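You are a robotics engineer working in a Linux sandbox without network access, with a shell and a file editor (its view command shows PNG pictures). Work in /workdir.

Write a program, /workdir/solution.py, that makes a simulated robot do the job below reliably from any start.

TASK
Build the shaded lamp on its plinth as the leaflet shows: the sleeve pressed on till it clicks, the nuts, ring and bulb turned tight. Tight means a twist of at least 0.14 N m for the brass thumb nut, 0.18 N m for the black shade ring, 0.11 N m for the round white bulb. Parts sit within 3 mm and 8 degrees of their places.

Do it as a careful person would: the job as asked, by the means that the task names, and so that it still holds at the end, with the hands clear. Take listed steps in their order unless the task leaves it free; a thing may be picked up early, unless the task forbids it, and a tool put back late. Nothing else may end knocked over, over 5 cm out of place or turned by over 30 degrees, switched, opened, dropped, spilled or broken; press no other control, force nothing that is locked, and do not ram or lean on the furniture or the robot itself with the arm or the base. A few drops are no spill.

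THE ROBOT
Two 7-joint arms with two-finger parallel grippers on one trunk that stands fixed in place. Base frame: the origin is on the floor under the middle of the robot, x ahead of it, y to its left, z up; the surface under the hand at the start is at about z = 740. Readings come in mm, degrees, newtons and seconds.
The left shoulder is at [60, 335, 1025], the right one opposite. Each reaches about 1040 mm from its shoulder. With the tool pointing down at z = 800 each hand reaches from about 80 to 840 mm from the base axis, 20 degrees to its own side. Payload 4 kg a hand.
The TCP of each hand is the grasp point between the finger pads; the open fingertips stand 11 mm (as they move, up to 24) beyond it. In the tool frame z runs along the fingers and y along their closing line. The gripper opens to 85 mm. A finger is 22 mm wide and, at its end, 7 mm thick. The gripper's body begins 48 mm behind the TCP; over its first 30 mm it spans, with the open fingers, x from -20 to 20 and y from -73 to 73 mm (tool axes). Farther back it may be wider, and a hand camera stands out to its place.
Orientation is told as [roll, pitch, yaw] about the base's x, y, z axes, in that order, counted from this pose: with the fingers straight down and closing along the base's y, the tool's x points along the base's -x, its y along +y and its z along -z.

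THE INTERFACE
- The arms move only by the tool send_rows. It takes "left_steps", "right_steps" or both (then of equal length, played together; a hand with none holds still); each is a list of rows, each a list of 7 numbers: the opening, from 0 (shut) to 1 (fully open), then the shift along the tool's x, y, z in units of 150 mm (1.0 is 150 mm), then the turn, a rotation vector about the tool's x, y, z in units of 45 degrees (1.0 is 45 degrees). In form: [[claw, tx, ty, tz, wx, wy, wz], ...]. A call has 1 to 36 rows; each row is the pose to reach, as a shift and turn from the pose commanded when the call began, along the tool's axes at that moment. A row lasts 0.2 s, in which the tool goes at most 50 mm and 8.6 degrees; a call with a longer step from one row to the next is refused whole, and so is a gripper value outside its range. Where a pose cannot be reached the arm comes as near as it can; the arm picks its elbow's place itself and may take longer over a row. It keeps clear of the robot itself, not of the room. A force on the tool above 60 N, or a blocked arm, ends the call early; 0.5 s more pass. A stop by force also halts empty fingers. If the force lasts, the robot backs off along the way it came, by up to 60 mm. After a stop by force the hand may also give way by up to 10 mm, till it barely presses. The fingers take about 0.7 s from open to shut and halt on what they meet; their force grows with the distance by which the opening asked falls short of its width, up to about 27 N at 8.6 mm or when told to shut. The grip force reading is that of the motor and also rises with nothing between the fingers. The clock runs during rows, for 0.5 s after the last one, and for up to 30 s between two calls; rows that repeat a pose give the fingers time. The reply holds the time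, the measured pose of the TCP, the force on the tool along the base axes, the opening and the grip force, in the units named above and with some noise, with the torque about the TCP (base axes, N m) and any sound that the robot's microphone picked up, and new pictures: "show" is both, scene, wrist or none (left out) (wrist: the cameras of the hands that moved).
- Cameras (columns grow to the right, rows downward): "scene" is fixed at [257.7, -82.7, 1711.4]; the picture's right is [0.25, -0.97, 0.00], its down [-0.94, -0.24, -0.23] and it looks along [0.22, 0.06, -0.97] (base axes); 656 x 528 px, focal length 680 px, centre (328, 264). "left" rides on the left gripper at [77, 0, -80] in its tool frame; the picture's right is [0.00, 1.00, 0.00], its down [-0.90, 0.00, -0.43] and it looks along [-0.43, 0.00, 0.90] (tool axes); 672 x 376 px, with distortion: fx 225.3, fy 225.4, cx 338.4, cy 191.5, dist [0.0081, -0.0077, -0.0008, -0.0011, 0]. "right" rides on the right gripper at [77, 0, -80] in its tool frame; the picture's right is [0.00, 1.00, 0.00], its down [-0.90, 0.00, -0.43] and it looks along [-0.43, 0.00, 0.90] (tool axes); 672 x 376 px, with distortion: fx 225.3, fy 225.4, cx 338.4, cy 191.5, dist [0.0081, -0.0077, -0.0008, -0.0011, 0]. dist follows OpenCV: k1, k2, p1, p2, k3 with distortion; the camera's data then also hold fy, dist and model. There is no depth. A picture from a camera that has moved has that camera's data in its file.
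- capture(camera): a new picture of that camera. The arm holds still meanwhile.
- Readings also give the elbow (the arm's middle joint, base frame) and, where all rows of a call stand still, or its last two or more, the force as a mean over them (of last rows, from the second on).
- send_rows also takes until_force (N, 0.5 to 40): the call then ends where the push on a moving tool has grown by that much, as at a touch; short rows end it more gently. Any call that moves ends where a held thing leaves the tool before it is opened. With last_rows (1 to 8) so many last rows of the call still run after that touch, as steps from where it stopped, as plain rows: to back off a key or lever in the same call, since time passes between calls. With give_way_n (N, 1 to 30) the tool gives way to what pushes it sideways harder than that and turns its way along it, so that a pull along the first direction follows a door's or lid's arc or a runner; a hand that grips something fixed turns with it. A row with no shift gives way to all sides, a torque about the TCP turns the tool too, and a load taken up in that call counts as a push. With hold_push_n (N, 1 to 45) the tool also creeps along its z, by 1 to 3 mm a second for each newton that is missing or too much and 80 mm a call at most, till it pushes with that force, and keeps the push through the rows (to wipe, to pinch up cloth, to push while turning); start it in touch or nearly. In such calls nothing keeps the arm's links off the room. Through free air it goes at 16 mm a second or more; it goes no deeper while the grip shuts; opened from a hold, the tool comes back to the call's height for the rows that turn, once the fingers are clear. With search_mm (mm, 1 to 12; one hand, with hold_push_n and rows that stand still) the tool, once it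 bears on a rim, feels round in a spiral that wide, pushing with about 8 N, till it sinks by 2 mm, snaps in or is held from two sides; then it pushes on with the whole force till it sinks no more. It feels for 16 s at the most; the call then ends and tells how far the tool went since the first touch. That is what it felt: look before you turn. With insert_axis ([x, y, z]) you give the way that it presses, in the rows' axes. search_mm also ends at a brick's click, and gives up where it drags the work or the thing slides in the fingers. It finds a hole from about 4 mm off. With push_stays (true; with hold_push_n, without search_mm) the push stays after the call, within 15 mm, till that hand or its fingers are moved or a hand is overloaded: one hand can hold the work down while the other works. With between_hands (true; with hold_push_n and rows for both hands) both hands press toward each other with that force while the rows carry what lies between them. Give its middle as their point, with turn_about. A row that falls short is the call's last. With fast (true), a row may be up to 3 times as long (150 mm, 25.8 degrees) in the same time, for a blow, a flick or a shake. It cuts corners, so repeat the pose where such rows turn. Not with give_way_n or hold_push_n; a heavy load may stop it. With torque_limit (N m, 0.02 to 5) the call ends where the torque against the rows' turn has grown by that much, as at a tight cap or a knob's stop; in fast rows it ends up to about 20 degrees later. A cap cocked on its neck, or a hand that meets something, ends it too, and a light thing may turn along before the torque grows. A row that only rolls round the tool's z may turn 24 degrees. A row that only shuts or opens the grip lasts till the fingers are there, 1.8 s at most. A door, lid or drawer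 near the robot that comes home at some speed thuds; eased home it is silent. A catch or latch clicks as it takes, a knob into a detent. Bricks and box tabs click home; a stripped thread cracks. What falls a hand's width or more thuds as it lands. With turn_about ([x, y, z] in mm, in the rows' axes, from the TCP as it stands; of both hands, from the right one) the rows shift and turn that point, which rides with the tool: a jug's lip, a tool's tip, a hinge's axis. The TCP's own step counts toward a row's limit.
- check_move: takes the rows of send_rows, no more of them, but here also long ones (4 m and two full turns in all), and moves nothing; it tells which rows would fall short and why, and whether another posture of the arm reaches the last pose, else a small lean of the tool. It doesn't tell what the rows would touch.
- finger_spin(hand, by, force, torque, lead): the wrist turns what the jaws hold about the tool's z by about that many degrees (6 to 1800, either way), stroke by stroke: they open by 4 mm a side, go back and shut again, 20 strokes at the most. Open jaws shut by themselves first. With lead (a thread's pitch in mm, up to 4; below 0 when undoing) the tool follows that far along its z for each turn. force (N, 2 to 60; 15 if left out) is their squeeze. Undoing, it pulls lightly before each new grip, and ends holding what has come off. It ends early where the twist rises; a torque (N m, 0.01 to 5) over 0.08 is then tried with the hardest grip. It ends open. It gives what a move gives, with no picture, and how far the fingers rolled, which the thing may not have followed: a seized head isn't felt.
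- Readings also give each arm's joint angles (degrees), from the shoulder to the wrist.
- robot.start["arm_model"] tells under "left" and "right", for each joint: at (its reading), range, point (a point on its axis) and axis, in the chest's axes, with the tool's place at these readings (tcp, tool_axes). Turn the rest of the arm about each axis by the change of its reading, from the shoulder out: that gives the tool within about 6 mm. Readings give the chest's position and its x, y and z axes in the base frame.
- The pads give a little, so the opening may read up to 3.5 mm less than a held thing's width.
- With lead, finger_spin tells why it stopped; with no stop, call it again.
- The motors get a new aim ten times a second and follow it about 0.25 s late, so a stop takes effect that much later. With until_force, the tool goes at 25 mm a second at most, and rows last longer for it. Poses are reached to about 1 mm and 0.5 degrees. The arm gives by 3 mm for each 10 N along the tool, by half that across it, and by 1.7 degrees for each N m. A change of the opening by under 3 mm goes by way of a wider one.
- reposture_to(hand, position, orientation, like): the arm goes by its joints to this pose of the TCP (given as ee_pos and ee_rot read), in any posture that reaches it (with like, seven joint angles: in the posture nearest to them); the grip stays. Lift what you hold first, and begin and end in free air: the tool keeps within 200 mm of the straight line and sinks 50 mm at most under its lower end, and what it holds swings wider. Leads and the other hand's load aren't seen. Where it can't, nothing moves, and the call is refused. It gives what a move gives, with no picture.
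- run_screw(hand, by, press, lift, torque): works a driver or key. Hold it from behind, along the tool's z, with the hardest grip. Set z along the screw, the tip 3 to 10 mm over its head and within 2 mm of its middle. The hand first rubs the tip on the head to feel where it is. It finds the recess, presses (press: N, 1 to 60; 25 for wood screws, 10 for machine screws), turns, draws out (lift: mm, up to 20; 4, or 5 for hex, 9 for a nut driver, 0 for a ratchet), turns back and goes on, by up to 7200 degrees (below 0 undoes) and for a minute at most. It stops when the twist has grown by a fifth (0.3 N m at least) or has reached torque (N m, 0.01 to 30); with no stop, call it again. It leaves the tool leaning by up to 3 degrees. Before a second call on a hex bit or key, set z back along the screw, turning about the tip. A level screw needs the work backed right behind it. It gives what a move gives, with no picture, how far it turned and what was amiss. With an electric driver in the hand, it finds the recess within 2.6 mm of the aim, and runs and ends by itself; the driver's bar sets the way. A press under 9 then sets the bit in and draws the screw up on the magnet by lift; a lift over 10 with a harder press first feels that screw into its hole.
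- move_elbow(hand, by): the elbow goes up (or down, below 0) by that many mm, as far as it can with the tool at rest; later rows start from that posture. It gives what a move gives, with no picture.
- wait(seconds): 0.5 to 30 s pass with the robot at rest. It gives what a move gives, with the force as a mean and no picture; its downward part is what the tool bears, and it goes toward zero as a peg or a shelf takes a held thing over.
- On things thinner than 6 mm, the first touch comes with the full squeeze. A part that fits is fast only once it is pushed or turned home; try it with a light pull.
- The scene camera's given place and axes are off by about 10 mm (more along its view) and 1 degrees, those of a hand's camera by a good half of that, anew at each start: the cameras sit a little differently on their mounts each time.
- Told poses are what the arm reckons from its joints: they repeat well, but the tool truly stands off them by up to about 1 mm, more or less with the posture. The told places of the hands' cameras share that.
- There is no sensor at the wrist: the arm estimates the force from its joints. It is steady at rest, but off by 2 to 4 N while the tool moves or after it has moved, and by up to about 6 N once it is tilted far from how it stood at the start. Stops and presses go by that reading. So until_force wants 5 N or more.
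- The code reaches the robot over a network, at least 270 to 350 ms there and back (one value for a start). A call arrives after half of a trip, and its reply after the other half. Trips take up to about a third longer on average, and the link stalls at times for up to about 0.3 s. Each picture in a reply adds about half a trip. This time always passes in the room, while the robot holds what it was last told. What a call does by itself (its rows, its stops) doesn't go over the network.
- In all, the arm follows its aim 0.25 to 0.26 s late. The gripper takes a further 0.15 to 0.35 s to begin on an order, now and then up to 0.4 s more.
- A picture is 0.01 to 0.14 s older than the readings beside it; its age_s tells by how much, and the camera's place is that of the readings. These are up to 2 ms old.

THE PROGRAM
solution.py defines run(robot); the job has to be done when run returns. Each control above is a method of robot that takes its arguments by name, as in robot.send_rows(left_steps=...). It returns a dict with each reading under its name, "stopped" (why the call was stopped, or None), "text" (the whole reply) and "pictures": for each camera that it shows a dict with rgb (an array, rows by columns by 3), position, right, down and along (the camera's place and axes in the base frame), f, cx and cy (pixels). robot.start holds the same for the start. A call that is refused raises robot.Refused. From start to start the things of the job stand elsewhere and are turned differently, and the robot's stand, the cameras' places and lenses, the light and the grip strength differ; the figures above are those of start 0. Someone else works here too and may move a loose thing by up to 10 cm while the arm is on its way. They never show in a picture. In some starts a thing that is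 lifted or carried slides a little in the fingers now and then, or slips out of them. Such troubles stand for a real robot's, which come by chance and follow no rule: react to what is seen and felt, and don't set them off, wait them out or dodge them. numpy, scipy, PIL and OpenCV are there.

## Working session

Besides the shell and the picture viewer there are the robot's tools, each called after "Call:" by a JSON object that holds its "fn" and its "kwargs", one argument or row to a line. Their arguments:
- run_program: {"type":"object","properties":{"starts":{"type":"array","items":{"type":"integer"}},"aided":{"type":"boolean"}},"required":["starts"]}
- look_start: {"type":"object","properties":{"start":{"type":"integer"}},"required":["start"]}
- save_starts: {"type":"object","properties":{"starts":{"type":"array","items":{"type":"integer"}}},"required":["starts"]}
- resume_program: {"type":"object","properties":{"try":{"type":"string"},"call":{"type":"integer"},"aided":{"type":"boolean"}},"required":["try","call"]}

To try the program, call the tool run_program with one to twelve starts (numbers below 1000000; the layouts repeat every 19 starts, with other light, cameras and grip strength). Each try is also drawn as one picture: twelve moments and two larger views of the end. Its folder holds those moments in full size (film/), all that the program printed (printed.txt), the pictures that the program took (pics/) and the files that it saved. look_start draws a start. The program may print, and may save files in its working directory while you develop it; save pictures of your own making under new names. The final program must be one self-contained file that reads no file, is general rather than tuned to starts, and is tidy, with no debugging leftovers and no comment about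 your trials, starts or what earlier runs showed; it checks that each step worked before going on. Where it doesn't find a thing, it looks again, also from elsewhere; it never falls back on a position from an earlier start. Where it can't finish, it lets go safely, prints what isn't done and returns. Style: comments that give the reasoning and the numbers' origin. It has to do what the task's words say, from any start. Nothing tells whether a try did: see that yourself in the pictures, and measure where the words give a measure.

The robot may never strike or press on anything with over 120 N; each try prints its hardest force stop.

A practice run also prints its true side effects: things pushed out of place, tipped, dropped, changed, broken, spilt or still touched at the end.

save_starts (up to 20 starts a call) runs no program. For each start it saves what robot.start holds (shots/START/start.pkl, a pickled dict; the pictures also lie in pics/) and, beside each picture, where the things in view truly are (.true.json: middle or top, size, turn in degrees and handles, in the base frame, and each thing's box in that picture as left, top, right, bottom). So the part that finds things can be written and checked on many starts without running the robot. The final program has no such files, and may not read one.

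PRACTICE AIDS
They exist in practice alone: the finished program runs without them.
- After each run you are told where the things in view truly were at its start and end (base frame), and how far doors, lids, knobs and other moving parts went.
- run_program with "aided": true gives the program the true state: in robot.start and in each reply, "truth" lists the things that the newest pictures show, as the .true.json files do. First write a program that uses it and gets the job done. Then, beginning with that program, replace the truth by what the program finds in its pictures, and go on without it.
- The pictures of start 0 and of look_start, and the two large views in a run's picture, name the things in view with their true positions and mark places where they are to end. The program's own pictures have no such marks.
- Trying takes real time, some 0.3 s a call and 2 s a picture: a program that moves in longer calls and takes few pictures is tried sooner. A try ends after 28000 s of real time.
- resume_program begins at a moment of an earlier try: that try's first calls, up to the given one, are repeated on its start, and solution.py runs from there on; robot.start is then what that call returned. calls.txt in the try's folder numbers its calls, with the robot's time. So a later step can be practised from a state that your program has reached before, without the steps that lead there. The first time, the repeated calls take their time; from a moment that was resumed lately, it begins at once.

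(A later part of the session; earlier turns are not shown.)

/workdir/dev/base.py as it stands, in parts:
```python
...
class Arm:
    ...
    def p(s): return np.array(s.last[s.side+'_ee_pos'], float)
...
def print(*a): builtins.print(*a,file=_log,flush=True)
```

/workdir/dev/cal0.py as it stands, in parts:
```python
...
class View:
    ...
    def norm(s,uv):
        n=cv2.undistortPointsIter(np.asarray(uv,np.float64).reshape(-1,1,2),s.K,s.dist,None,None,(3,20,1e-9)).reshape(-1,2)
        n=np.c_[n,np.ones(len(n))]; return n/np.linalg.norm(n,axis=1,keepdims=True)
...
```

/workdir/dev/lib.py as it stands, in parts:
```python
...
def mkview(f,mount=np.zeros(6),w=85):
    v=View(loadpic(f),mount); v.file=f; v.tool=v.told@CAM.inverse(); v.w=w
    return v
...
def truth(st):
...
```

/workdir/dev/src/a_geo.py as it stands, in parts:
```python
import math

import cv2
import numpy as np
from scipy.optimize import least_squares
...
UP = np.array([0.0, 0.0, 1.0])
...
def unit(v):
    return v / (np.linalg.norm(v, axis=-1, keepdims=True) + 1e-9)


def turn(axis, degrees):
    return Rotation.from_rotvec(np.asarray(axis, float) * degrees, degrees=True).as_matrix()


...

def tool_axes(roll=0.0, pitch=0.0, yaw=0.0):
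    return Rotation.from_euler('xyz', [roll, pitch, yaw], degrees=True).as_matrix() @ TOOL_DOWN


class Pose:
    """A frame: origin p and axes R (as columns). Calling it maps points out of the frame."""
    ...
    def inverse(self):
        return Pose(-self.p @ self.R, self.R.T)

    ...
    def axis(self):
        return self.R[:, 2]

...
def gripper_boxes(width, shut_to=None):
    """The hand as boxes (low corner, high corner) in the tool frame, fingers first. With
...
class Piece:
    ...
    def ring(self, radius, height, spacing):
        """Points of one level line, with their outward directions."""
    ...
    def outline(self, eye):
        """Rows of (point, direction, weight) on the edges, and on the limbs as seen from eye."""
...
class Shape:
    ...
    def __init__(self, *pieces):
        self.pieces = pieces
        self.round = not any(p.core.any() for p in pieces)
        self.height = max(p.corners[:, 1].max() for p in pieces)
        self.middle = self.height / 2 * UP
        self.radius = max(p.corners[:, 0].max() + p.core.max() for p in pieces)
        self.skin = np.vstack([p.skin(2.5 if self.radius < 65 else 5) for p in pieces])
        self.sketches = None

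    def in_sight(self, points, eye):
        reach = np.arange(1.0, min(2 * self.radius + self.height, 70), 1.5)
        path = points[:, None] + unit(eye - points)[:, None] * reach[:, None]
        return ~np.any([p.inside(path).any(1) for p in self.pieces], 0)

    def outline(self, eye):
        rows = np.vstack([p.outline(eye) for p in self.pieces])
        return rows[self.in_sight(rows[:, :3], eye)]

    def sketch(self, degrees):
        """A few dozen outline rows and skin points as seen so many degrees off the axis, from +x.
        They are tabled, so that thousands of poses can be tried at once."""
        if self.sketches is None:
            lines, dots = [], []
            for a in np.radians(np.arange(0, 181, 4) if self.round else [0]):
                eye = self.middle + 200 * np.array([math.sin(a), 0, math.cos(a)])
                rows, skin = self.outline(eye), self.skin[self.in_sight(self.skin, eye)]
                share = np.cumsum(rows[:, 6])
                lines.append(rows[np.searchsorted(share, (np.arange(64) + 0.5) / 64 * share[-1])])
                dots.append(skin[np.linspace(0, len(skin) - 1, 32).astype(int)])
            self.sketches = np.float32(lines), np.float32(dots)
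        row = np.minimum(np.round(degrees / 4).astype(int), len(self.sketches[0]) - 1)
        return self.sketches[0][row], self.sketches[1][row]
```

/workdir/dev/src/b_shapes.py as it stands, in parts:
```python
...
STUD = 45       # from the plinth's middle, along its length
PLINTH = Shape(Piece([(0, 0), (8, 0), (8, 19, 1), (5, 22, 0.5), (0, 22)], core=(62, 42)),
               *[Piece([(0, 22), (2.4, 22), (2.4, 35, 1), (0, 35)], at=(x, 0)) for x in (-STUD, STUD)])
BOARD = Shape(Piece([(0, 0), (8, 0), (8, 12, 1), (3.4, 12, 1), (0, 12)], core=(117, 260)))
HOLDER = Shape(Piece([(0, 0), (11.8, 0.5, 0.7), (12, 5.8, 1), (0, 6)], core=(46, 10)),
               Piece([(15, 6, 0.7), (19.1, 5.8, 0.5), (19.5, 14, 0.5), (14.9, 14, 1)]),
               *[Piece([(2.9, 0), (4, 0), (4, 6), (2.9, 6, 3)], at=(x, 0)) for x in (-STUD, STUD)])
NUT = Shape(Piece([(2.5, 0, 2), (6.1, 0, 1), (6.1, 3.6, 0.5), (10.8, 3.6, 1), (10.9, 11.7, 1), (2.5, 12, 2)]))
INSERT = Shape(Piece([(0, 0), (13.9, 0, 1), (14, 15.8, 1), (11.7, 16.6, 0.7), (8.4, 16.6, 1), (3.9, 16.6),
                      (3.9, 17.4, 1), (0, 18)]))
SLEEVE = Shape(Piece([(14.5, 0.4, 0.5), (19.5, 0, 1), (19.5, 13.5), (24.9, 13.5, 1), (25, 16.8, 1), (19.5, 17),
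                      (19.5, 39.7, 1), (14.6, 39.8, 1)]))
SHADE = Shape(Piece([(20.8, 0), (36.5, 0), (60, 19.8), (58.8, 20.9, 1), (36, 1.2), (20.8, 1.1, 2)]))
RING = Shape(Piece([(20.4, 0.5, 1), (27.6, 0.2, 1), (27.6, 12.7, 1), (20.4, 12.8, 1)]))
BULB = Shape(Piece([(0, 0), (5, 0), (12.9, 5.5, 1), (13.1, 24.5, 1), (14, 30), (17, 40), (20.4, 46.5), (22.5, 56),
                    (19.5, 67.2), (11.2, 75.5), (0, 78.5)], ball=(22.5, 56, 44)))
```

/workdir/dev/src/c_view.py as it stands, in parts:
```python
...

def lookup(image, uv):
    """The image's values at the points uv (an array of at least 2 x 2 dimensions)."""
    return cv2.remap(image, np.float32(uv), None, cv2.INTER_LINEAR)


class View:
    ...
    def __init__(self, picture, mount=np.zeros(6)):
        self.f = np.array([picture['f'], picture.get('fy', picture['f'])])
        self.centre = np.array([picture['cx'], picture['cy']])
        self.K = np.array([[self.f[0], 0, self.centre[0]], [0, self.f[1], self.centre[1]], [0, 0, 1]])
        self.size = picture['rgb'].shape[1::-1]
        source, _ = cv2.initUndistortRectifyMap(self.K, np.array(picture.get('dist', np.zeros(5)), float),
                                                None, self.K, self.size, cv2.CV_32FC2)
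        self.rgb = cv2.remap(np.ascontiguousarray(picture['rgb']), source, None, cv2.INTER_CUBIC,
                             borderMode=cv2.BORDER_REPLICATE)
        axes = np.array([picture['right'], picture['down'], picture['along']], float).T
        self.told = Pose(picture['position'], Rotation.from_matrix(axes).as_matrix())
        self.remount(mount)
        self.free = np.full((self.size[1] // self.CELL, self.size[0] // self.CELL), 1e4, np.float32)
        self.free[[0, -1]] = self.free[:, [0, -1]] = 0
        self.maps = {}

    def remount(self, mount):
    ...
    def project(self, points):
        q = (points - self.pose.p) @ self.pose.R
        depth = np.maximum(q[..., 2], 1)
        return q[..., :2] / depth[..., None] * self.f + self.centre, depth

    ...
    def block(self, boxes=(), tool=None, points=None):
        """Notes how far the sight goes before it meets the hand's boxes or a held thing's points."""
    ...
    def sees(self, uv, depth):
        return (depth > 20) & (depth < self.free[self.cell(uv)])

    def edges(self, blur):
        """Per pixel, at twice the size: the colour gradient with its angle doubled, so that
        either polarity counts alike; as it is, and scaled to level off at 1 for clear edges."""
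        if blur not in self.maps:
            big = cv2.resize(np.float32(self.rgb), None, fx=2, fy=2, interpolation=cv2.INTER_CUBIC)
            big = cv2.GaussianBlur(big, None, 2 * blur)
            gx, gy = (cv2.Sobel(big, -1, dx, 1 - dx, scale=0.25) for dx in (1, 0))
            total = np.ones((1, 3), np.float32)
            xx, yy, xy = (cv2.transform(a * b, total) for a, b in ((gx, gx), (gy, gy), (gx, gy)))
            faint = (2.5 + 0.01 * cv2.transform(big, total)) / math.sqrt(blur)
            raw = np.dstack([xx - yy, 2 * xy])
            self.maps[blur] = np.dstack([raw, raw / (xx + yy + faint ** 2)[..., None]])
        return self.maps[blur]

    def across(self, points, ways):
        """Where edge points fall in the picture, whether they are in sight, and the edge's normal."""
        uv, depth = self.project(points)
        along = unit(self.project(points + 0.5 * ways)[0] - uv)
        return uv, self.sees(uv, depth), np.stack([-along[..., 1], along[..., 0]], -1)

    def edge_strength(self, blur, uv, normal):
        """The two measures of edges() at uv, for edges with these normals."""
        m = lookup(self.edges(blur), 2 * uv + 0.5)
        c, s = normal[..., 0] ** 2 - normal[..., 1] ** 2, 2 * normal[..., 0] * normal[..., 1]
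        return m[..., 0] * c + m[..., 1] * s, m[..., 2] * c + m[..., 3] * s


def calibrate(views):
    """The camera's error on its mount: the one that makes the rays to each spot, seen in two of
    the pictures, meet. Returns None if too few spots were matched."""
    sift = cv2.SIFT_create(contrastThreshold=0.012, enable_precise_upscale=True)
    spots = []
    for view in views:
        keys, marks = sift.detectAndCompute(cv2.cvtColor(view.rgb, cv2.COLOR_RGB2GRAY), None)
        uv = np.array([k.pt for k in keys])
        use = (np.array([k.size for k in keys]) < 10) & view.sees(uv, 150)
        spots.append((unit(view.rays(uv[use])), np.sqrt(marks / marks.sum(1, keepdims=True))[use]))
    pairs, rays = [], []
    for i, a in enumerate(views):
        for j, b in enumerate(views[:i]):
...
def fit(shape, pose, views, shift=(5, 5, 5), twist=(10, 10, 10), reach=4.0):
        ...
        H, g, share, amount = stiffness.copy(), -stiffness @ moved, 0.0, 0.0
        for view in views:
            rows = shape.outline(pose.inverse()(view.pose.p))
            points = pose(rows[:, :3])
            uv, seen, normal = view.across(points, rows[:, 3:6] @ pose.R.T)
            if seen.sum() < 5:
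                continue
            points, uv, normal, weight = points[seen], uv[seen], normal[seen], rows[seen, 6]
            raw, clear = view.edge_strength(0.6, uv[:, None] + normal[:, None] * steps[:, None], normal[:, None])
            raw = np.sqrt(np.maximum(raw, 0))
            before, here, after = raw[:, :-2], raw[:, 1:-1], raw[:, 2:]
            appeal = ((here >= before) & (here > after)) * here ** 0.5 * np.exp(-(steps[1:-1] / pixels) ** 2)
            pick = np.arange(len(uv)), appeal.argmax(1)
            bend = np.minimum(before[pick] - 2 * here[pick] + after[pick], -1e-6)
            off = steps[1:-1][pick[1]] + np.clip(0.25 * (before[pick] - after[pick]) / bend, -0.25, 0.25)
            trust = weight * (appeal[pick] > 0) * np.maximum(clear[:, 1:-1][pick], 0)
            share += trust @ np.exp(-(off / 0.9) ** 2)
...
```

View /workdir/w/a.png

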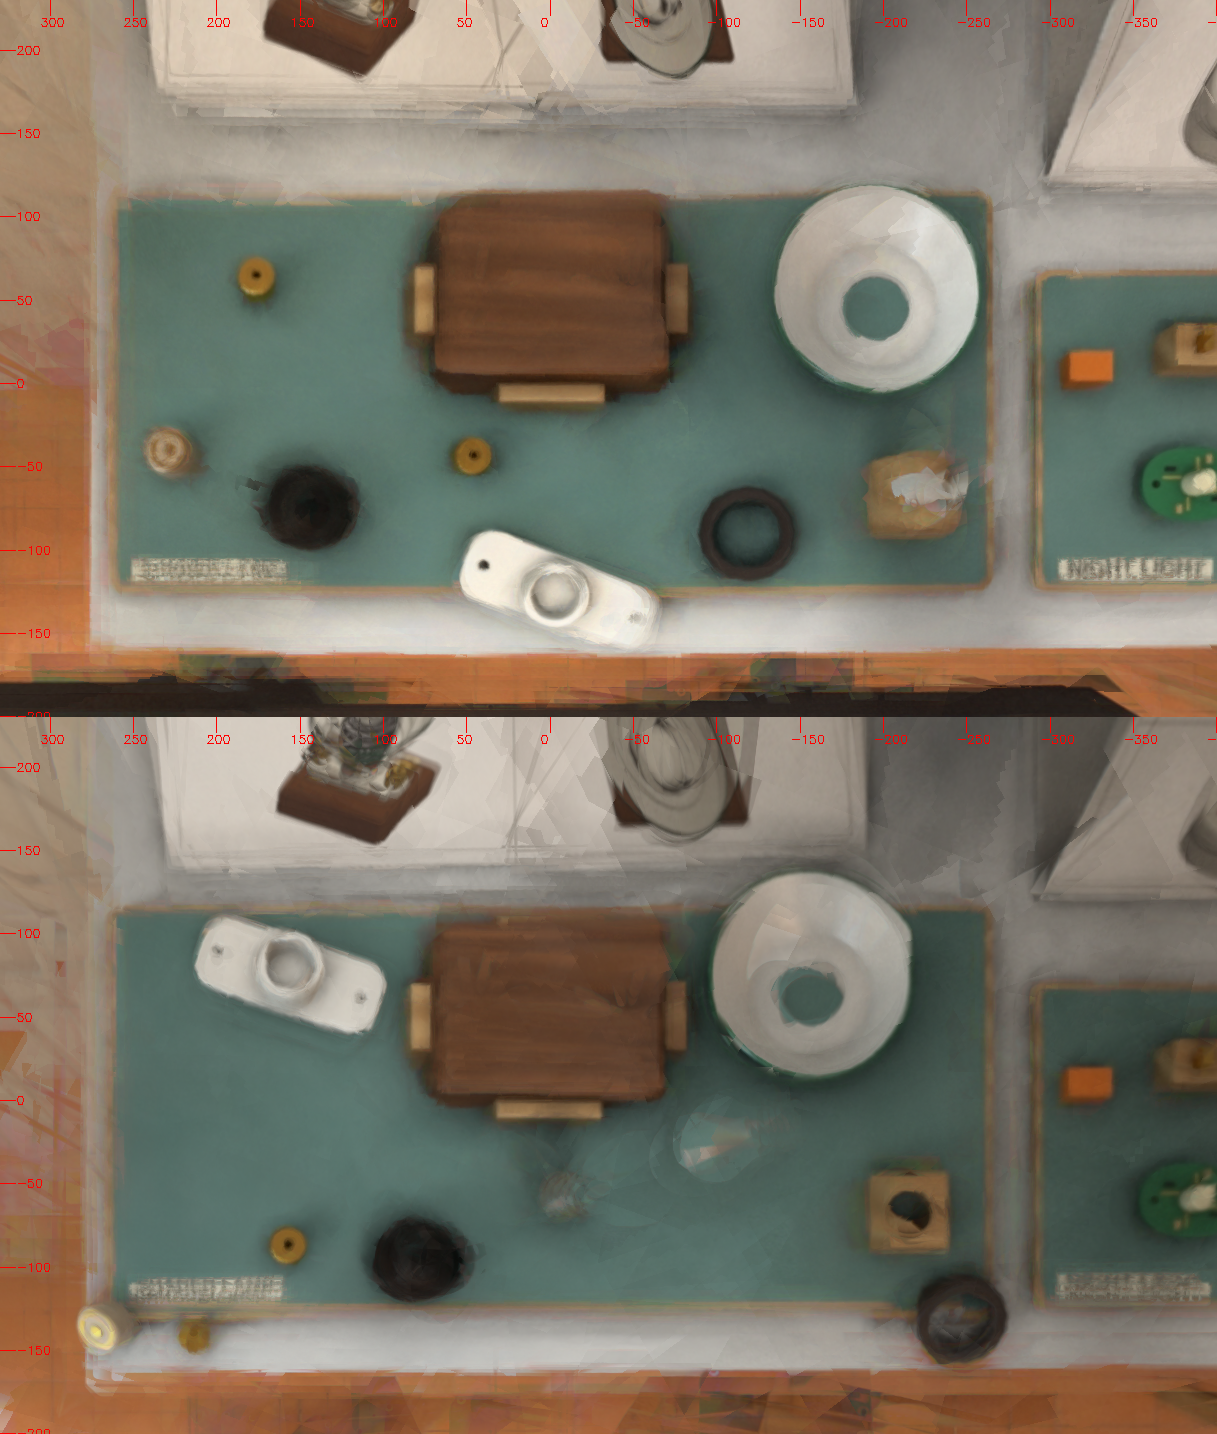

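```bash
cd /workdir && sed -n '/^def print/,$p' runs/009_start33/solution.py; echo ------; sed -n '/^def print/,$p' runs/013_start33/solution.py; echo -----; cut -c1-230 runs/013_start33/log.txt | tail -32
```

```text
def print(*a): builtins.print(*a,file=_log,flush=True)
def run(robot):
    L = Arm(robot, 'left'); A = Arm(robot, 'right')
    var=int(robot.start['pictures']['scene']['rgb'].sum())%3; push=[0,6,12][var]; print('PUSH',push)
    A.go([400,-450,1050])
    def screw(A,key,xy,z,pitch,w,lim,n,push):
        y0=-100 if A.side=='left' else 10
        for k in range(n):
            A.grip(w+7)
            back=min(330,j7(A)+150 if A.side=='left' else 150-j7(A))
            yaw=A.last[A.side+'_ee_rot'][2]
            if k==0: back=(y0-yaw)%360 if A.side=='left' else y0-yaw
            else: back=320
            A.roll(-back,feed=-2)
            A.to([xy[0],xy[1],z],down(A.last[A.side+'_ee_rot'][2]))
            A.grip(0); A.st('shut')
            kw=dict(hold_push_n=push) if push else dict(feed=pitch*320/360)
            A.roll(320,torque_limit=lim,**kw); A.st('turn')
            z=max(A.p[2],z-pitch)
            if A.last['stopped']: break
        A.still(3,show='wrist'); A.st('still'); tr(A,key)
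        A.call('finger_spin',hand=A.side,by=60,force=20,torque=lim,lead=pitch)
        A.still(1,show='wrist'); tr(A,key); tr(A,'sleeve')
    P=[575,-40]; c=[626,161]
    L.go([c[0],c[1],830],down(97),op=0.75)
    L.to([c[0],c[1],753.5+tip(44)],down(97),step=20); L.grip(0); L.dz(50,step=25)
    L.to([P[0],P[1],790+1.5+tip(44)],down(90))
    L.dz(-20,until_force=8); L.st('down'); L.grip(60); L.dz(50,step=25)
    for c,s in (([534,167],45),):
        L.go([c[0],c[1],850],down(90),op=45/85)
        L.to([c[0],c[1],755.5+tip(22)],down(90),step=25); L.grip(0); L.dz(60,step=30)
        L.to([P[0],P[1]+s,790+3.5+tip(22)],down(90))
        L.dz(-14,until_force=6); L.st('down')
        screw(L,'nut',[P[0],P[1]+s],L.p[2],1,22,0.2,9,push/2)
        L.dz(50,step=25); L.roll(50-j7(L))
    c=[552,89]
    L.go([c[0],c[1],850],down(90),op=50/85)
    L.to([c[0],c[1],762+tip(28)],down(90),step=25); L.grip(0); L.dz(60,step=30)
    L.to([P[0],P[1],790+10+tip(28)],down(90))
    L.dz(-14,until_force=6); L.st('down'); L.grip(40); L.dz(60,step=30)
    c=[468,104]
    L.go([c[0],c[1],870],down(90),op=65/85)
    L.to([c[0],c[1],775+tip(40)],down(90),step=25); L.grip(0); L.dz(70,step=35)
    L.to([P[0],P[1],801+23+tip(40)],down(90))
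    L.dz(-20,until_force=6); L.st('down')
    L.still(3,hold_push_n=15); L.st('push')
    L.grip(60); L.dz(70,step=35); L.go([400,400,1000],down(0))
    R=rot_of([49,0,-20]); er=np.array([math.cos(math.radians(-110)),math.sin(math.radians(-110)),0])
    def tcp(c): return np.array(c,float)+49*er+[0,0,11.9]-24*R[:,2]
    g=tcp([575,-235,752])
    A.go(g-60*R[:,2]+[0,0,60],R,op=10/85); A.to(g-25*R[:,2],R)
    A.go(g,R,step=4,until_force=6); A.grip(0); A.dz(90,step=20)
    A.to(tcp([*P,838]),R,show='wrist')
    s=things(A.last,'enamel')[0]['centre']; k=things(A.last,'sleeve')[0]['centre']
    A.go(A.p+[k[0]-s[0],k[1]-s[1],0])
    A.dz(-45,until_force=5); A.st('down')
    A.grip(12); A.go(A.p-30*R[:,2],step=10); A.st('out')
    A.dz(80,step=40)
    c=[441,-40]
    A.go([c[0],c[1],880],down(-20),op=75/85)
    A.to([c[0],c[1],757+tip(56)],down(-20),step=25); A.grip(0); A.st('ring'); A.dz(90,step=30,show='wrist')
    k=things(A.last,'sleeve')[0]['centre']
    A.to([k[0],k[1],833+5+tip(56)],down(-20),show='wrist'); tr(A,'ring'); tr(A,'sleeve')
    if push: A.dz(-6); A.still(10,hold_push_n=push,show='wrist')
    else: A.dz(-24,step=1,until_force=6,show='wrist')
    A.st('down'); tr(A,'ring')
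    screw(A,'ring',k,A.p[2],2,56,0.3,8,push)
    A.dz(100,step=35)
    A.roll(100-j7(A))
    c=[459,-133]
    A.go([c[0],c[1],900],down(-20),op=70/85)
    A.to([c[0],c[1],808-12+tip(45)],down(-20),step=25); A.grip(0); A.st('bulb'); A.dz(90,step=30,show='wrist')
    k=things(A.last,'sleeve')[0]['centre']
    A.to([k[0],k[1],833+44+tip(45)],down(-20))
    A.dz(-40,until_force=6,show='wrist'); A.st('down'); tr(A,'bulb')
    screw(A,'bulb',k,A.p[2],3.6,45,0.2,5,push)
    A.dz(70,step=35,show='wrist'); tr(A,'bulb')
------
def print(*a): builtins.print(*a,file=_log,flush=True)
def run(robot):
    A = Arm(robot, 'right'); A.open=0
    def heard(): return [x for x in extra(A.last) if 'heard' in x]
    def step(v, w=(0,0,0),**kw):
        v=A.R.T@np.array(v,float); w=A.R.T@np.array(w,float)
        r=[A.open,*(v/150),*(w/45)]
        A.send([r,r,r],**kw)
    def rep(n):
        l=A.last; print(n,l['right_ee_pos'],l['right_ee_rot'],'F',l['right_ft_force'],'T',l['right_torque'],'w',l['right_grip_width'],l['right_finger_force'],heard())
    def look(): A.still(1,show='wrist'); tr(A,'ring'); tr(A,'sleeve')
    rep('start')
    A.dz(-15); rep('pre')
    A.grip(63); rep('drop'); look()
    A.to([575,-40.7,838.5],down(10)); rep('at')
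    A.grip(53); rep('light')
    A.roll(300,feed=2.6*300/360+1); rep('turn'); look()
    A.grip(63); A.roll(-170); A.to([575,-40.7,836],down(A.last['right_ee_rot'][2])); A.grip(0); rep('grip')
    def resnap():
        A.dz(12,step=4); rep('up'); A.go([575,-40.7,A.p[2]],down(A.last['right_ee_rot'][2])); A.dz(-16,until_force=8); rep('resnap'); look()
    def regrip():
        A.grip(63); A.to([575,-40.7,836],down(A.last['right_ee_rot'][2])); A.grip(0); rep('regrip')
    for name,v,w,n in (('up',(0,0,1.2),(0,0,0),16),('side x',(1.2,0,0),(0,0,0),14),('tilt',(0,0,0),(1,0,0),8)):
        for k in range(n):
            step(v,w); rep(name)
            if heard(): break
        if heard(): resnap()
        regrip()
    look()
-----
up [575.2, -41.3, 849.3] [0.1, -0.4, -119.9] F [-1.0, 0.8, -5.8] T [-0.24, -0.17, 0.0] w 54.5 34.5 []
up [575.4, -41.0, 850.4] [0.1, -0.4, -119.9] F [-1.7, 1.5, -5.2] T [-0.32, -0.23, 0.01] w 54.5 34.7 []
up [575.1, -40.8, 851.4] [0.1, -0.4, -119.9] F [-2.1, 0.9, -5.8] T [-0.13, -0.33, 0.03] w 54.5 34.5 []
up [575.3, -40.7, 853.1] [0.1, -0.4, -119.9] F [-1.5, 1.1, -5.0] T [-0.17, -0.28, -0.01] w 54.5 34.5 []
up [575.3, -40.8, 853.6] [0.1, -0.4, -119.9] F [-1.3, 1.5, -4.8] T [-0.25, -0.16, 0.05] w 54.5 35.1 []
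regrip [575.7, -40.3, 836.9] [-0.2, 0.0, -120.0] F [-3.2, 2.6, -1.1] T [-0.34, -0.45, 0.01] w 54.5 34.5 ['heard: pop']
side x [575.8, -40.5, 836.9] [-0.2, 0.0, -120.0] F [-3.5, 2.4, -1.9] T [-0.35, -0.49, 0.04] w 54.5 34.5 []
side x [577.1, -40.5, 836.9] [-0.1, -0.1, -120.0] F [-2.5, 1.0, -0.5] T [-0.38, -0.29, 0.02] w 54.5 35.0 []
side x [577.8, -40.1, 837.2] [-0.3, -0.1, -120.0] F [-4.0, -0.2, -0.8] T [-0.19, -0.2, 0.02] w 54.5 34.8 []
side x [578.7, -40.1, 837.5] [-0.4, -0.2, -119.9] F [-6.1, -0.4, 0.7] T [-0.17, -0.18, 0.01] w 54.5 34.2 []
side x [579.1, -39.9, 837.7] [-0.5, -0.2, -119.9] F [-7.9, -0.8, 1.2] T [-0.18, -0.15, 0.08] w 54.5 34.5 []
side x [579.8, -39.5, 838.1] [-0.6, -0.2, -119.8] F [-8.4, -0.4, 1.7] T [-0.15, -0.04, 0.05] w 54.5 34.0 []
side x [580.2, -39.2, 838.2] [-0.7, -0.3, -119.8] F [-9.2, -0.6, 2.7] T [-0.15, -0.12, 0.03] w 54.5 34.4 []
side x [580.8, -39.0, 838.5] [-0.8, -0.3, -119.7] F [-9.3, -0.7, 2.9] T [-0.11, 0.08, 0.0] w 54.5 33.7 []
side x [581.3, -38.9, 838.7] [-0.9, -0.3, -119.7] F [-10.3, -0.3, 4.8] T [-0.09, 0.12, -0.05] w 54.5 33.5 []
side x [582.1, -38.3, 838.8] [-1.0, -0.4, -119.7] F [-11.0, 0.3, 4.2] T [-0.21, -0.05, -0.04] w 54.5 34.1 []
side x [582.5, -38.2, 838.9] [-1.1, -0.4, -119.7] F [-11.9, 0.4, 4.2] T [-0.25, 0.11, -0.05] w 54.5 33.6 []
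side x [583.8, -37.1, 839.3] [-1.2, -0.4, -119.7] F [-10.6, 1.3, 4.5] T [-0.25, 0.32, 0.0] w 54.5 34.3 []
side x [584.3, -36.7, 839.8] [-1.3, -0.3, -119.6] F [-10.5, 0.2, 4.9] T [0.06, 0.42, 0.0] w 54.5 34.2 []
side x [585.5, -36.3, 839.6] [-1.5, -0.4, -119.6] F [-11.8, 0.5, 6.3] T [0.03, 0.46, 0.01] w 54.5 34.0 []
regrip [575.5, -40.2, 837.0] [0.4, 0.1, -119.6] F [1.9, -0.8, -1.3] T [-0.09, -0.02, 0.07] w 54.1 34.8 []
tilt [575.7, -40.6, 837.0] [-0.2, 0.8, -119.6] F [0.9, -0.3, 0.0] T [-0.24, -0.03, 0.06] w 54.1 34.6 []
tilt [576.0, -41.0, 836.9] [-0.7, 1.4, -119.6] F [-0.3, 0.1, -0.5] T [-0.3, -0.22, 0.13] w 54.1 34.3 []
tilt [576.1, -41.3, 836.9] [-1.0, 2.2, -119.7] F [0.0, -1.2, -0.6] T [-0.34, -0.15, 0.03] w 54.1 34.1 []
tilt [576.2, -42.0, 836.9] [-1.5, 3.3, -119.5] F [0.3, -3.1, -1.0] T [-0.23, -0.18, 0.09] w 54.1 34.2 []
tilt [576.4, -42.4, 837.0] [-2.0, 3.9, -119.7] F [0.6, -4.1, -0.3] T [-0.38, -0.04, 0.08] w 54.1 34.4 []
tilt [575.9, -43.4, 837.3] [-2.3, 4.8, -119.5] F [0.3, -4.1, 2.6] T [-0.4, -0.23, 0.06] w 54.1 34.3 []
tilt [576.3, -43.8, 837.4] [-3.0, 5.4, -119.8] F [-1.1, -5.7, 2.8] T [-0.49, -0.13, 0.07] w 54.1 34.5 []
tilt [576.4, -44.0, 837.6] [-3.5, 6.3, -120.0] F [1.0, -4.7, 2.3] T [-0.6, 0.09, 0.1] w 54.1 34.8 []
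regrip [575.5, -40.8, 835.5] [-0.1, 0.1, -119.7] F [-1.2, 0.0, -1.0] T [-0.05, -0.08, 0.13] w 54.1 34.7 []
   truth ring [([576.0, -39.0, 820.0], 135.0, 1)]
   truth sleeve [([576.0, -39.0, 809.0], 75.0, 1)]
```

```bash
cd /workdir
python - <<'E'
s=open('dev/src/b_shapes.py').read()
open('w/b_old.py','w').write(s)
E
cat dev/src/b_shapes.py | head -5; grep -n "sketch" -r dev/*.py | head
```

```text
# The kit, in mm, as measured in the hand cameras' pictures. A corner's third entry says how
# much its edge counts: faint and crowded edges less, small sharp holes more.
STUD = 45       # from the plinth's middle, along its length
```

```bash
cd /workdir && python - <<'E'
s=open('dev/src/a_geo.py').read()
s=s.replace('''import math

import cv2''','''import math
from dataclasses import dataclass

import cv2''')
old=s[s.index('    def sketch(self, degrees):'):]
new='''    def sketch(self, degrees):
        """Outline rows, and 24 points on the thing followed by 24 just beside it, as seen from
        +x so many degrees off the axis. They are tabled, so that many poses are tried at once."""
        if self.sketches is None:
            lines, dots = [], []
            for a in range(0, 181, 4) if self.round else [0]:
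                axes = turn([0, 1, 0], a)
                eye = self.middle + 200 * axes[:, 2]
                rows, skin = self.outline(eye), self.skin[self.in_sight(self.skin, eye)]
                lines.append(rows[evenly(rows[:, 6], 48)])
                hull = cv2.convexHull(np.float32((self.skin - self.middle) @ axes[:, :2]))[:, 0]
                sides = np.roll(hull, -1, 0) - hull
                border = (hull + sides * np.linspace(0, 0.9, 10)[:, None, None]).swapaxes(0, 1).reshape(-1, 2)
                border = border[evenly(np.repeat(np.linalg.norm(sides, axis=1), 10), 24)]
                dots.append(np.r_[skin[evenly(np.ones(len(skin)), 24)],
                                  self.middle + (border + 4 * unit(border)) @ axes[:, :2].T])
            self.sketches = np.float32(lines), np.float32(dots)
        row = np.minimum(np.round(degrees / 4).astype(int), len(self.sketches[0]) - 1)
        return self.sketches[0][row], self.sketches[1][row]
'''
s=s.replace(old,new)
s=s.replace('''def tool_axes(''','''def evenly(weights, count):
    """So many indices, spread in proportion to the weights."""
    total = np.cumsum(weights)
    return np.searchsorted(total, (np.arange(count) + 0.5) / count * total[-1])


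def tool_axes(''')
s=s.replace('''        self.sketches = None

''','''        self.rims = np.vstack([p.ring(r, h, 6)[0] for p in pieces for r, h in p.corners])
        self.sketches = None

''',1)
open('dev/src/a_geo.py','w').write(s)

s=open('dev/src/c_view.py').read()
old=s[s.index('    def edges(self, blur):'):s.index('    def across(')]
new='''    def colour(self, name):
        """How well each pixel agrees with one of COLOURS, from 0 to 255."""
        if name not in self.maps:
            r, g, b = np.moveaxis(np.log((cv2.GaussianBlur(np.float32(self.rgb), None, 0.8) + 6) / (self.mat + 6)), 2, 0)
            agreement = 255.0
            for value, (low, high), soft in zip((r - g, g - b - 0.55 * (r - g), (r + g + b) / 3),
                                                COLOURS[name], (0.1, 0.1, 0.3)):
                agreement = agreement * np.clip(np.minimum(value - low, high - value) / soft + 0.5, 0, 1)
            self.maps[name] = np.uint8(agreement)
        return self.maps[name]

    def rough_edges(self, uv, normal):
        """Like the second measure of edges(), but on a blurred picture, and quick."""
        if 'edges' not in self.maps:
            soft = cv2.GaussianBlur(np.float32(self.rgb), None, 1.2)
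            gx, gy = (cv2.Sobel(soft, -1, dx, 1 - dx, scale=0.125) for dx in (1, 0))
            xx, yy, xy = (gx * gx).sum(2), (gy * gy).sum(2), (gx * gy).sum(2)
            doubled = np.dstack([xx - yy, 2 * xy]) / (xx + yy + (2.5 + 0.01 * soft.sum(2)) ** 2)[..., None]
            self.maps['edges'] = np.int16(1000 * doubled)
        m, x, y = lookup(self.maps['edges'], uv), normal[..., 0], normal[..., 1]
        return (m[..., 0] * (x * x - y * y) + m[..., 1] * 2 * x * y) / 1000

    def edges(self, uv, normal):
        """By how much the colour changes faster across an edge than along it: as it is, and
        scaled to level off at 1 for clear edges, whatever their contrast."""
        if 'fine' not in self.maps:
            self.maps['fine'] = cv2.GaussianBlur(np.int16(self.rgb) * 16, None, 0.6)
        a, b, c, d = (np.float32(lookup(self.maps['fine'], uv + 0.5 * way, cv2.INTER_CUBIC)) / 16
                      for way in (normal, -normal, normal[..., ::-1] * [1, -1], normal[..., ::-1] * [-1, 1]))
        across, along = ((a - b) ** 2).sum(-1), ((c - d) ** 2).sum(-1)
        faint = 3.2 + 0.013 * c.sum(-1)     # the grain, which grows with the brightness
        return across - along, (across - along) / (across + along + faint ** 2)

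'''
s=s.replace(old,new)
old=s[s.index('    def edge_strength('):s.index('def calibrate(')]
s=s.replace(old,'\n').replace('\n\n\n\ndef calibrate','\n\n\ndef calibrate')
s=s.replace("view.edge_strength(0.6, ","view.edges(")
s=s.replace('''def lookup(image, uv):
    """The image's values at the points uv (an array of at least 2 x 2 dimensions)."""
    return cv2.remap(image, np.float32(uv), None, cv2.INTER_LINEAR)
''','''# Colours as ranges of redness, goldness and lightness: logarithms of ratios to the green mat
# in the same camera, which takes out that camera's cast and gain.
COLOURS = {'mat': ((-0.4, 0.08), (-0.1, 0.25), (-0.8, 0.4)),
           'wood': ((0.36, 0.8), (-0.15, 0.1), (-0.9, 0.0)),
           'brass': ((0.05, 0.9), (0.1, 2), (-2, 1.5)),
           'beige': ((0.15, 0.7), (-0.13, 2), (-0.6, 1.3)),
           'black': ((-0.1, 0.6), (-0.4, 0.1), (-5, -0.4)),
           'white': ((0.03, 0.5), (-0.35, 0.02), (0.15, 3))}


def lookup(image, uv, how=cv2.INTER_LINEAR):
    """The image's values at a two-dimensional array of points."""
    return cv2.remap(image, np.float32(uv), None, how)
''')
s=s.replace("        self.maps = {}\n","        self.mat, self.maps = None, {}\n")
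s=s.replace("        q = (points - self.pose.p) @ self.pose.R\n        depth = np.maximum(q[..., 2], 1)\n        return q[..., :2] / depth[..., None] * self.f + self.centre, depth",
"        q = np.float32(points - self.pose.p) @ np.float32(self.K @ self.pose.R.T).T\n        depth = np.maximum(q[..., 2], 1)\n        return q[..., :2] / depth[..., None], depth")
open('dev/src/c_view.py','w').write(s)
E
cat >> dev/src/b_shapes.py <<'E'


@dataclass(eq=False)
class Part:
    name: str
    shape: Shape
    colour: str
    seat: tuple             # its origin when it is home, in the plinth's frame
    entry: float            # how far above that it first meets what it goes on
    grip: tuple             # height of the grasp on its axis, width there, how far the tips pass it
    thread: tuple = None    # pitch, length of thread, tightening torque
    pose: Pose = None       # None while it is not known
    home: bool = False


def kit():
    """The parts in the leaflet's order."""
    return [Part('holder', HOLDER, 'white', (0, 0, 22), 13, (4, 44, 2.5)),
            *[Part('thumb nut', NUT, 'brass', (x, 0, 28), 7, (7.75, 22, 4.75), (1, 5.5, 0.22)) for x in (-STUD, STUD)],
            Part('insert', INSERT, 'beige', (0, 0, 28), 8, (14, 28, 4)),
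            Part('sleeve', SLEEVE, 'black', (0, 0, 36), 10, (31, 39, 8)),
            Part('shade', SHADE, 'white', (0, 0, 53.5), 22.5, (11.9, 3, 0)),
            Part('shade ring', RING, 'black', (0, 0, 54.6), 21.4, (9, 55, 3), (2.6, 8, 0.3)),
            Part('bulb', BULB, 'white', (0, 0, 46.6), 29.4, (56, 45, 12), (3.6, 9, 0.2))]
E
cat > dev/src/d_find.py <<'E'


# ---------------------------------------------------------------- the bench

def sheet_of_points(xs, ys, z):
    x, y = np.meshgrid(xs, ys, indexing='ij')
    return np.dstack([x, y, np.zeros(x.shape) + z])


def colour_map(views, name, points):
    """The share of the pictures that show that colour at each point; 0 where none sees it."""
    total, weights = 0, 1e-3
    for view in views:
        uv, depth = view.project(points)
        weight = view.sees(uv, depth) * (250 / np.maximum(depth, 200)) ** 2
        total, weights = total + weight * lookup(view.colour(name), uv) / 255, weights + weight
    return np.float32(total / weights)


def mat_colour(views):
    """The mat is the one large green thing: about a tenth of a picture from above the bench."""
    pixels = np.vstack([cv2.resize(v.rgb, None, fx=0.25, fy=0.25, interpolation=cv2.INTER_AREA).reshape(-1, 3)
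                        for v in views]).astype(np.float32)
    green = np.log(pixels + 30) @ [-0.5, 1, -0.5]
    return np.median(pixels[green > np.percentile(green, 93)], 0)


def find_board(views, table):
    """The board's pose to a few mm: a green oblong with the brown plinth behind its middle.
    Its x points to the back. Returns None if there is no such thing."""
    cell = 4
    points = sheet_of_points(np.arange(-100, 1200, cell), np.arange(-750, 750, cell), table + BOARD.height)
    mat, wood = colour_map(views, 'mat', points), colour_map(views, 'wood', points)
    patch, best = sheet_of_points(*[np.arange(-80, 81) * cell] * 2, 0), (0.6, None)
    for yaw in np.arange(-75, 76, 1.5):
        u, v, _ = np.moveaxis(patch @ turn(UP, yaw), 2, 0)
        beyond = np.maximum(abs(u) - 121, abs(v) - 264)
        plinth = (abs(u - PLINTH_BACK) < 50) & (abs(v) < 70)
        inner, border, margin = (beyond < 0) & ~plinth, (beyond > -20) & (beyond < 0), (beyond > 0) & (beyond < 20)
        green = 0.5 * inner / inner.sum() + 0.5 * border / border.sum() - margin / margin.sum()
        score = cv2.filter2D(mat, -1, np.float32(green)) + cv2.filter2D(wood, -1, np.float32(0.5 * plinth / plinth.sum()))
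        top = np.unravel_index(score.argmax(), score.shape)
        if score[top] > best[0]:
            best = score[top], Pose([*points[top][:2], table], turn(UP, yaw))
    return best[1]


class Bench:
    """The board with what is fixed on and round it, as maps of heights in the board's frame."""

    CELL, CORNER, CELLS = 1.5, np.array([-330.0, -600.0]), (540, 800)

    def __init__(self, board, spots):
        """spots are points seen in the room; those on the leaflet tell where its foot stands."""
        self.board = board
        u, v = np.indices(self.CELLS) * self.CELL + self.CORNER[:, None, None]
        self.ground = np.float32(BOARD.height * ((abs(u) < 125) & (abs(v) < 268)))
        self.ground[(abs(u - PLINTH_BACK) < 62) & (abs(v) < 34)] = 23       # the plinth's four blocks
        self.ground[(abs(u - PLINTH_BACK) < 24) & (abs(v) < 83)] = 23

        lean = math.tan(math.radians(36))       # of the leaflets, which are 265 mm high
        x, y, z = board.inverse()(spots).T
        on = (x > 130) & (x - lean * z > 110) & (x - lean * z < 260) & (abs(y) < 200) & (z > 20) & (z < 260)
        foot = np.array([140.0, 0.0])           # if it is not made out: close behind the board
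        if on.sum() > 30:
            foot = least_squares(lambda f: (x - lean * z - f[0] - f[1] * y)[on], [np.median((x - lean * z)[on]), 0],
                                 loss='cauchy', f_scale=3).x
        self.foot = foot
        neighbour = v < -287
        self.barred = np.float32(np.maximum.reduce([
            self.ground, np.clip((u + 4 - np.where(neighbour, 112, foot[0] + foot[1] * v)) / lean, 0, 270),
            35 * ((abs(u + 67) < 24) & (abs(v + 215) < 24)),                # the block for the bulb
            13 * (neighbour & (u > -127)), 48 * ((v < -305) & (u > -127))]))    # the next board and its things

    def cell(self, points):
        local = (points - self.board.p) @ self.board.R
        index = np.rint((local[..., :2] - self.CORNER) / self.CELL).astype(int)
        return index[..., 0].clip(0, self.CELLS[0] - 1), index[..., 1].clip(0, self.CELLS[1] - 1)

    def relief(self, things, margin=None):
        """A function that tells how far points are above the bench with these things on it.
        With a margin, all is taken as that much wider, and as high as it may be."""
        tops = np.zeros(self.CELLS, np.float32)
        for thing in things:
            points = thing.pose(thing.shape.skin)
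            np.maximum.at(tops, self.cell(points), points[:, 2] - self.board.p[2])
        heights = cv2.morphologyEx(tops, cv2.MORPH_CLOSE, np.ones((5, 5), np.uint8))
        if margin is None:
            heights = np.maximum(heights, self.ground)
        else:
            disc = cv2.getStructuringElement(cv2.MORPH_ELLIPSE, [2 * round(margin / self.CELL) + 1] * 2)
            heights = cv2.dilate(np.maximum(heights, self.barred), disc)
        return lambda points: points[..., 2] - self.board.p[2] - heights[self.cell(points)]


# ---------------------------------------------------------------- finding a part

def likeness(part, middles, axes, views):
    """For many poses at once (the shape's middles and axes): how well its outline lies on
    edges, and by how much its colour stands out. Returns a score of both, and the colour's share."""
    shape, sums = part.shape, np.zeros((4, len(middles)))
    for view in views:
        uv, depth = view.project(middles)
        near = np.flatnonzero(view.sees(uv, depth) & (depth < 400))
        if not len(near):
            continue
        R, sight = axes[near], unit(view.pose.p - middles[near])
        z = R[:, :, 2]
        if shape.round:
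            y = unit(np.cross(z, sight))
            R = np.stack([np.cross(y, z), y, z], 2)
        rows, dots = shape.sketch(np.degrees(np.arccos((z * sight).sum(1))))
        back, origins = np.float32(R.swapaxes(1, 2)), np.float32(middles[near] - z * shape.middle[2])[:, None]
        uv, seen, normal = view.across(rows[..., :3] @ back + origins, rows[..., 3:6] @ back)
        shown = lookup(view.colour(part.colour), view.project(dots @ back + origins)[0]) / 255
        weight = seen.mean(1) ** 2 * (250 / np.maximum(depth[near], 200)) ** 2
        edge = (view.rough_edges(uv, normal) * seen).sum(1) / (seen.sum(1) + 1)
        sums[:, near] += weight * np.array([np.ones(len(near)), edge, shown[:, :24].mean(1), shown[:, 24:].mean(1)])
    edge, inside, beside = sums[1:] / (sums[0] + 0.3)
    return edge + 0.5 * inside - 0.35 * beside, inside


def candidates(part, views, bench, others, places):
    """The likeliest poses of a part that lies somewhere among the places (a sheet of points).
    Poses are sown where its colour shows, let down onto the bench, and bred: the best of each
    patch and of each way up go on, with ever smaller random changes."""
    shape, rng, above = part.shape, np.random.default_rng(0), bench.relief(others)
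    places = places - above(places)[..., None] * UP
    chance = np.maximum(*[colour_map(views, part.colour, places + height * UP)
                          for height in (0.7 * shape.height, min(shape.radius, shape.height / 2))])
    chance = cv2.blur(chance, [int(shape.radius / 2) | 1] * 2)
    for other in others:
        if other.shape is not PLINTH and not other.home:
            chance[np.linalg.norm((places - other.pose(other.shape.middle))[..., :2], axis=2) < 0.7 * other.shape.radius] = 0
    count = 1200
    where = places.reshape(-1, 3)[evenly(chance.ravel() ** 2 + 1e-9, count)]
    where[:, 2] = 0     # x, y and the height of the gap under it
    tilts = rng.choice([0, 0, 0, 0, 20, 45, 70, 90, 105, 180] if shape.round and shape is not SHADE else [0, 0, 12], count)
    axes = Rotation.from_euler('zyz', np.c_[rng.uniform(0, 360, count), tilts, rng.uniform(0, 360, count)], degrees=True)
    rims = np.float32(shape.rims[evenly(np.ones(len(shape.rims)), 80)] - shape.middle)
    kept = np.zeros((0, 16))    # score, where, middle, axes
    for size, keep in zip(np.geomspace(1, 0.12, 12), (90, 70, 50, 40, 30, 24, 18, 14, 12, 10, 8, 8)):
        R = axes.as_matrix()
        middles = where * [1, 1, 0]
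        middles[:, 2] = where[:, 2] - above(middles[:, None] + rims @ R.swapaxes(1, 2)).min(1)
        score = likeness(part, middles, R, views)[0] - 0.004 * where[:, 2]
        kept = np.vstack([kept, np.c_[score, where, middles, R.reshape(-1, 9)]])
        kept = kept[np.argsort(-kept[:, 0])]
        ways = kept[:, 9::3] if shape.round else kept[:, 7::3]
        chosen, left = [], np.ones(len(kept), bool)
        while left.any() and len(chosen) < keep:
            chosen.append(left.argmax())
            apart = np.linalg.norm(kept[:, 4:7] - kept[chosen[-1], 4:7], axis=1)
            left &= (apart > 0.6 * shape.radius) | (ways @ ways[chosen[-1]] < 0.8)
        kept = kept[chosen]
        children = kept[np.arange(max(6 * len(kept), 250)) % len(kept)]
        noise = rng.normal(size=(len(children), 6)) * size * rng.choice([0.3, 1], (len(children), 1))
        where = children[:, 1:4] + noise[:, :3] * [*[2 + 0.15 * shape.radius] * 2, 2]
        where[:, 2] = np.maximum(where[:, 2], 0)
        axes = (Rotation.from_rotvec(noise[:, 3:] * ([25, 25, 25] if shape.radius < 30 else [4, 4, 20]), degrees=True)
                * Rotation.from_matrix(children[:, 7:].reshape(-1, 3, 3)))
    return [(row[0], Pose(row[4:7] - row[9::3] * shape.middle[2], row[7:].reshape(3, 3))) for row in kept]
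E
sed -i 's/^STUD = 45 .*/STUD = 45           # from the plinth'"'"'s middle, along its length\nPLINTH_BACK = 50    # its middle from the board'"'"'s, towards the leaflet/' dev/src/b_shapes.py
cat > dev/t3.py <<'E'
exec(open('/workdir/dev/lib.py').read())
for st in (21,23,27,29,31,36):
    T,B=truth(st); t0=time.time(); V=[]
    for side in ('left','right'):
        W=[mkview(f) for f in sorted(glob.glob(f'/workdir/runs/006_start{st}/pics/*_{side}.png'))[:2]]
        m=mat_colour(W)
        for v in W: v.mat=m; v.block(gripper_boxes(85)[:9],v.tool)
        V+=W; print(m,end=' ')
    b=find_board(V,740); d=B.inverse()@b
    print(st,d.p.round(1),round(np.degrees(np.arctan2(d.R[1,0],d.R[0,0])),1),round(time.time()-t0,1))
for st in range(19):
    T,B=truth(st); t0=time.time(); V=[]
    for side in ('left','right'):
        W=[mkview(f'/workdir/shots/{st}/pics/000_{side}.png')]
        m=mat_colour(W)
        for v in W: v.mat=m; v.block(gripper_boxes(85)[:9],v.tool)
        V+=W; print(m,end=' ')
    b=find_board(V,740)
    if b is None: print(st,None); continue
    d=B.inverse()@b
    print(st,d.p.round(1),round(np.degrees(np.arctan2(d.R[1,0],d.R[0,0])),1),round(time.time()-t0,1))
E
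ls shots/0/pics; python dev/t3.py
```

```text
000_left.json
000_left.png
000_left.true.json
000_right.json
000_right.png
000_right.true.json
000_scene.json
000_scene.png
000_scene.true.json
[ 99. 124. 111.] [ 95. 122. 114.] 21 [  1.   4. -12.] 0.0 1.1
[ 91. 124. 116.] [ 95. 121. 110.] 23 [ -3. -14. -12.] 0.0 1.3
[ 90. 117. 109.] [73. 93. 85.] 27 [ -3.  -2. -12.] 0.0 1.2
[ 92. 120. 113.] [ 88. 120. 113.] 29 [ -2.1  -2.1 -12. ] -1.5 1.3
[ 94. 121. 114.] [ 90. 119. 117.] 31 [ -3.   2. -12.] 0.0 1.3
[ 91. 121. 117.] [ 78. 106.  99.] 36 [  5.  -2. -12.] 0.0 1.3
[ 86. 117. 118.] [ 89. 122. 118.] 0 [ -1.  -2. -12.] 0.0 1.0
[ 84. 106.  97.] [ 96. 120. 109.] 1 [ -7.   2. -12.] 0.0 0.9
[ 90. 117. 109.] [ 84. 110. 103.] 2 [ 13.  -4. -12.] 0.0 1.0
[ 80. 106. 100.] [ 81. 104.  96.] 3 [  1.  -6. -12.] 0.0 1.1
[ 93. 117. 105.] [ 95. 122. 113.] 4 [ -3.  -6. -12.] 0.0 1.1
[ 97. 131. 124.] [ 95. 122. 115.] 5 [  5.   2. -12.] 0.0 1.0
[ 96. 122. 111.] [ 83. 106.  98.] 6 [ 11.  -2. -12.] -1.5 1.0
[ 89. 119. 114.] [ 84. 112. 107.] 7 [  1.   2. -12.] 0.0 1.0
[ 85. 109. 101.] [ 91. 117. 110.] 8 [  9.  -2. -12.] 0.0 1.0
[ 86. 115. 112.] [ 82. 100.  90.] 9 [  3.  -4. -12.] -1.5 1.1
[ 82. 106.  98.] [ 84. 112. 106.] 10 [ -2.1  -2.1 -12. ] -1.5 1.1
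[109. 137. 126.] [ 91.  117.5 108. ] 11 [  1.   4. -12.] 0.0 1.0
[ 70. 103. 103.] [66. 90. 86.] 12 [  1.  -6. -12.] 0.0 1.0
[73. 92. 83.] [ 88. 112. 103.] 13 [  1.  -6. -12.] 0.0 1.1
[ 95. 120. 110.] [ 92. 118. 109.] 14 [  3.  -2. -12.] 0.0 1.0
[ 86. 116. 108.] [ 92. 122. 114.] 15 [  5.   2. -12.] -1.5 1.0
[ 90. 114. 104.] [112. 146. 135.] 16 [ -3.   4. -12.] 0.0 1.0
[ 88. 114. 105.] [ 85. 126. 125.] 17 [  1. -10. -12.] 0.0 1.0
[76. 94. 84.] [ 85. 112. 104.] 18 [  3.  -4. -12.] 0.0 1.1
```

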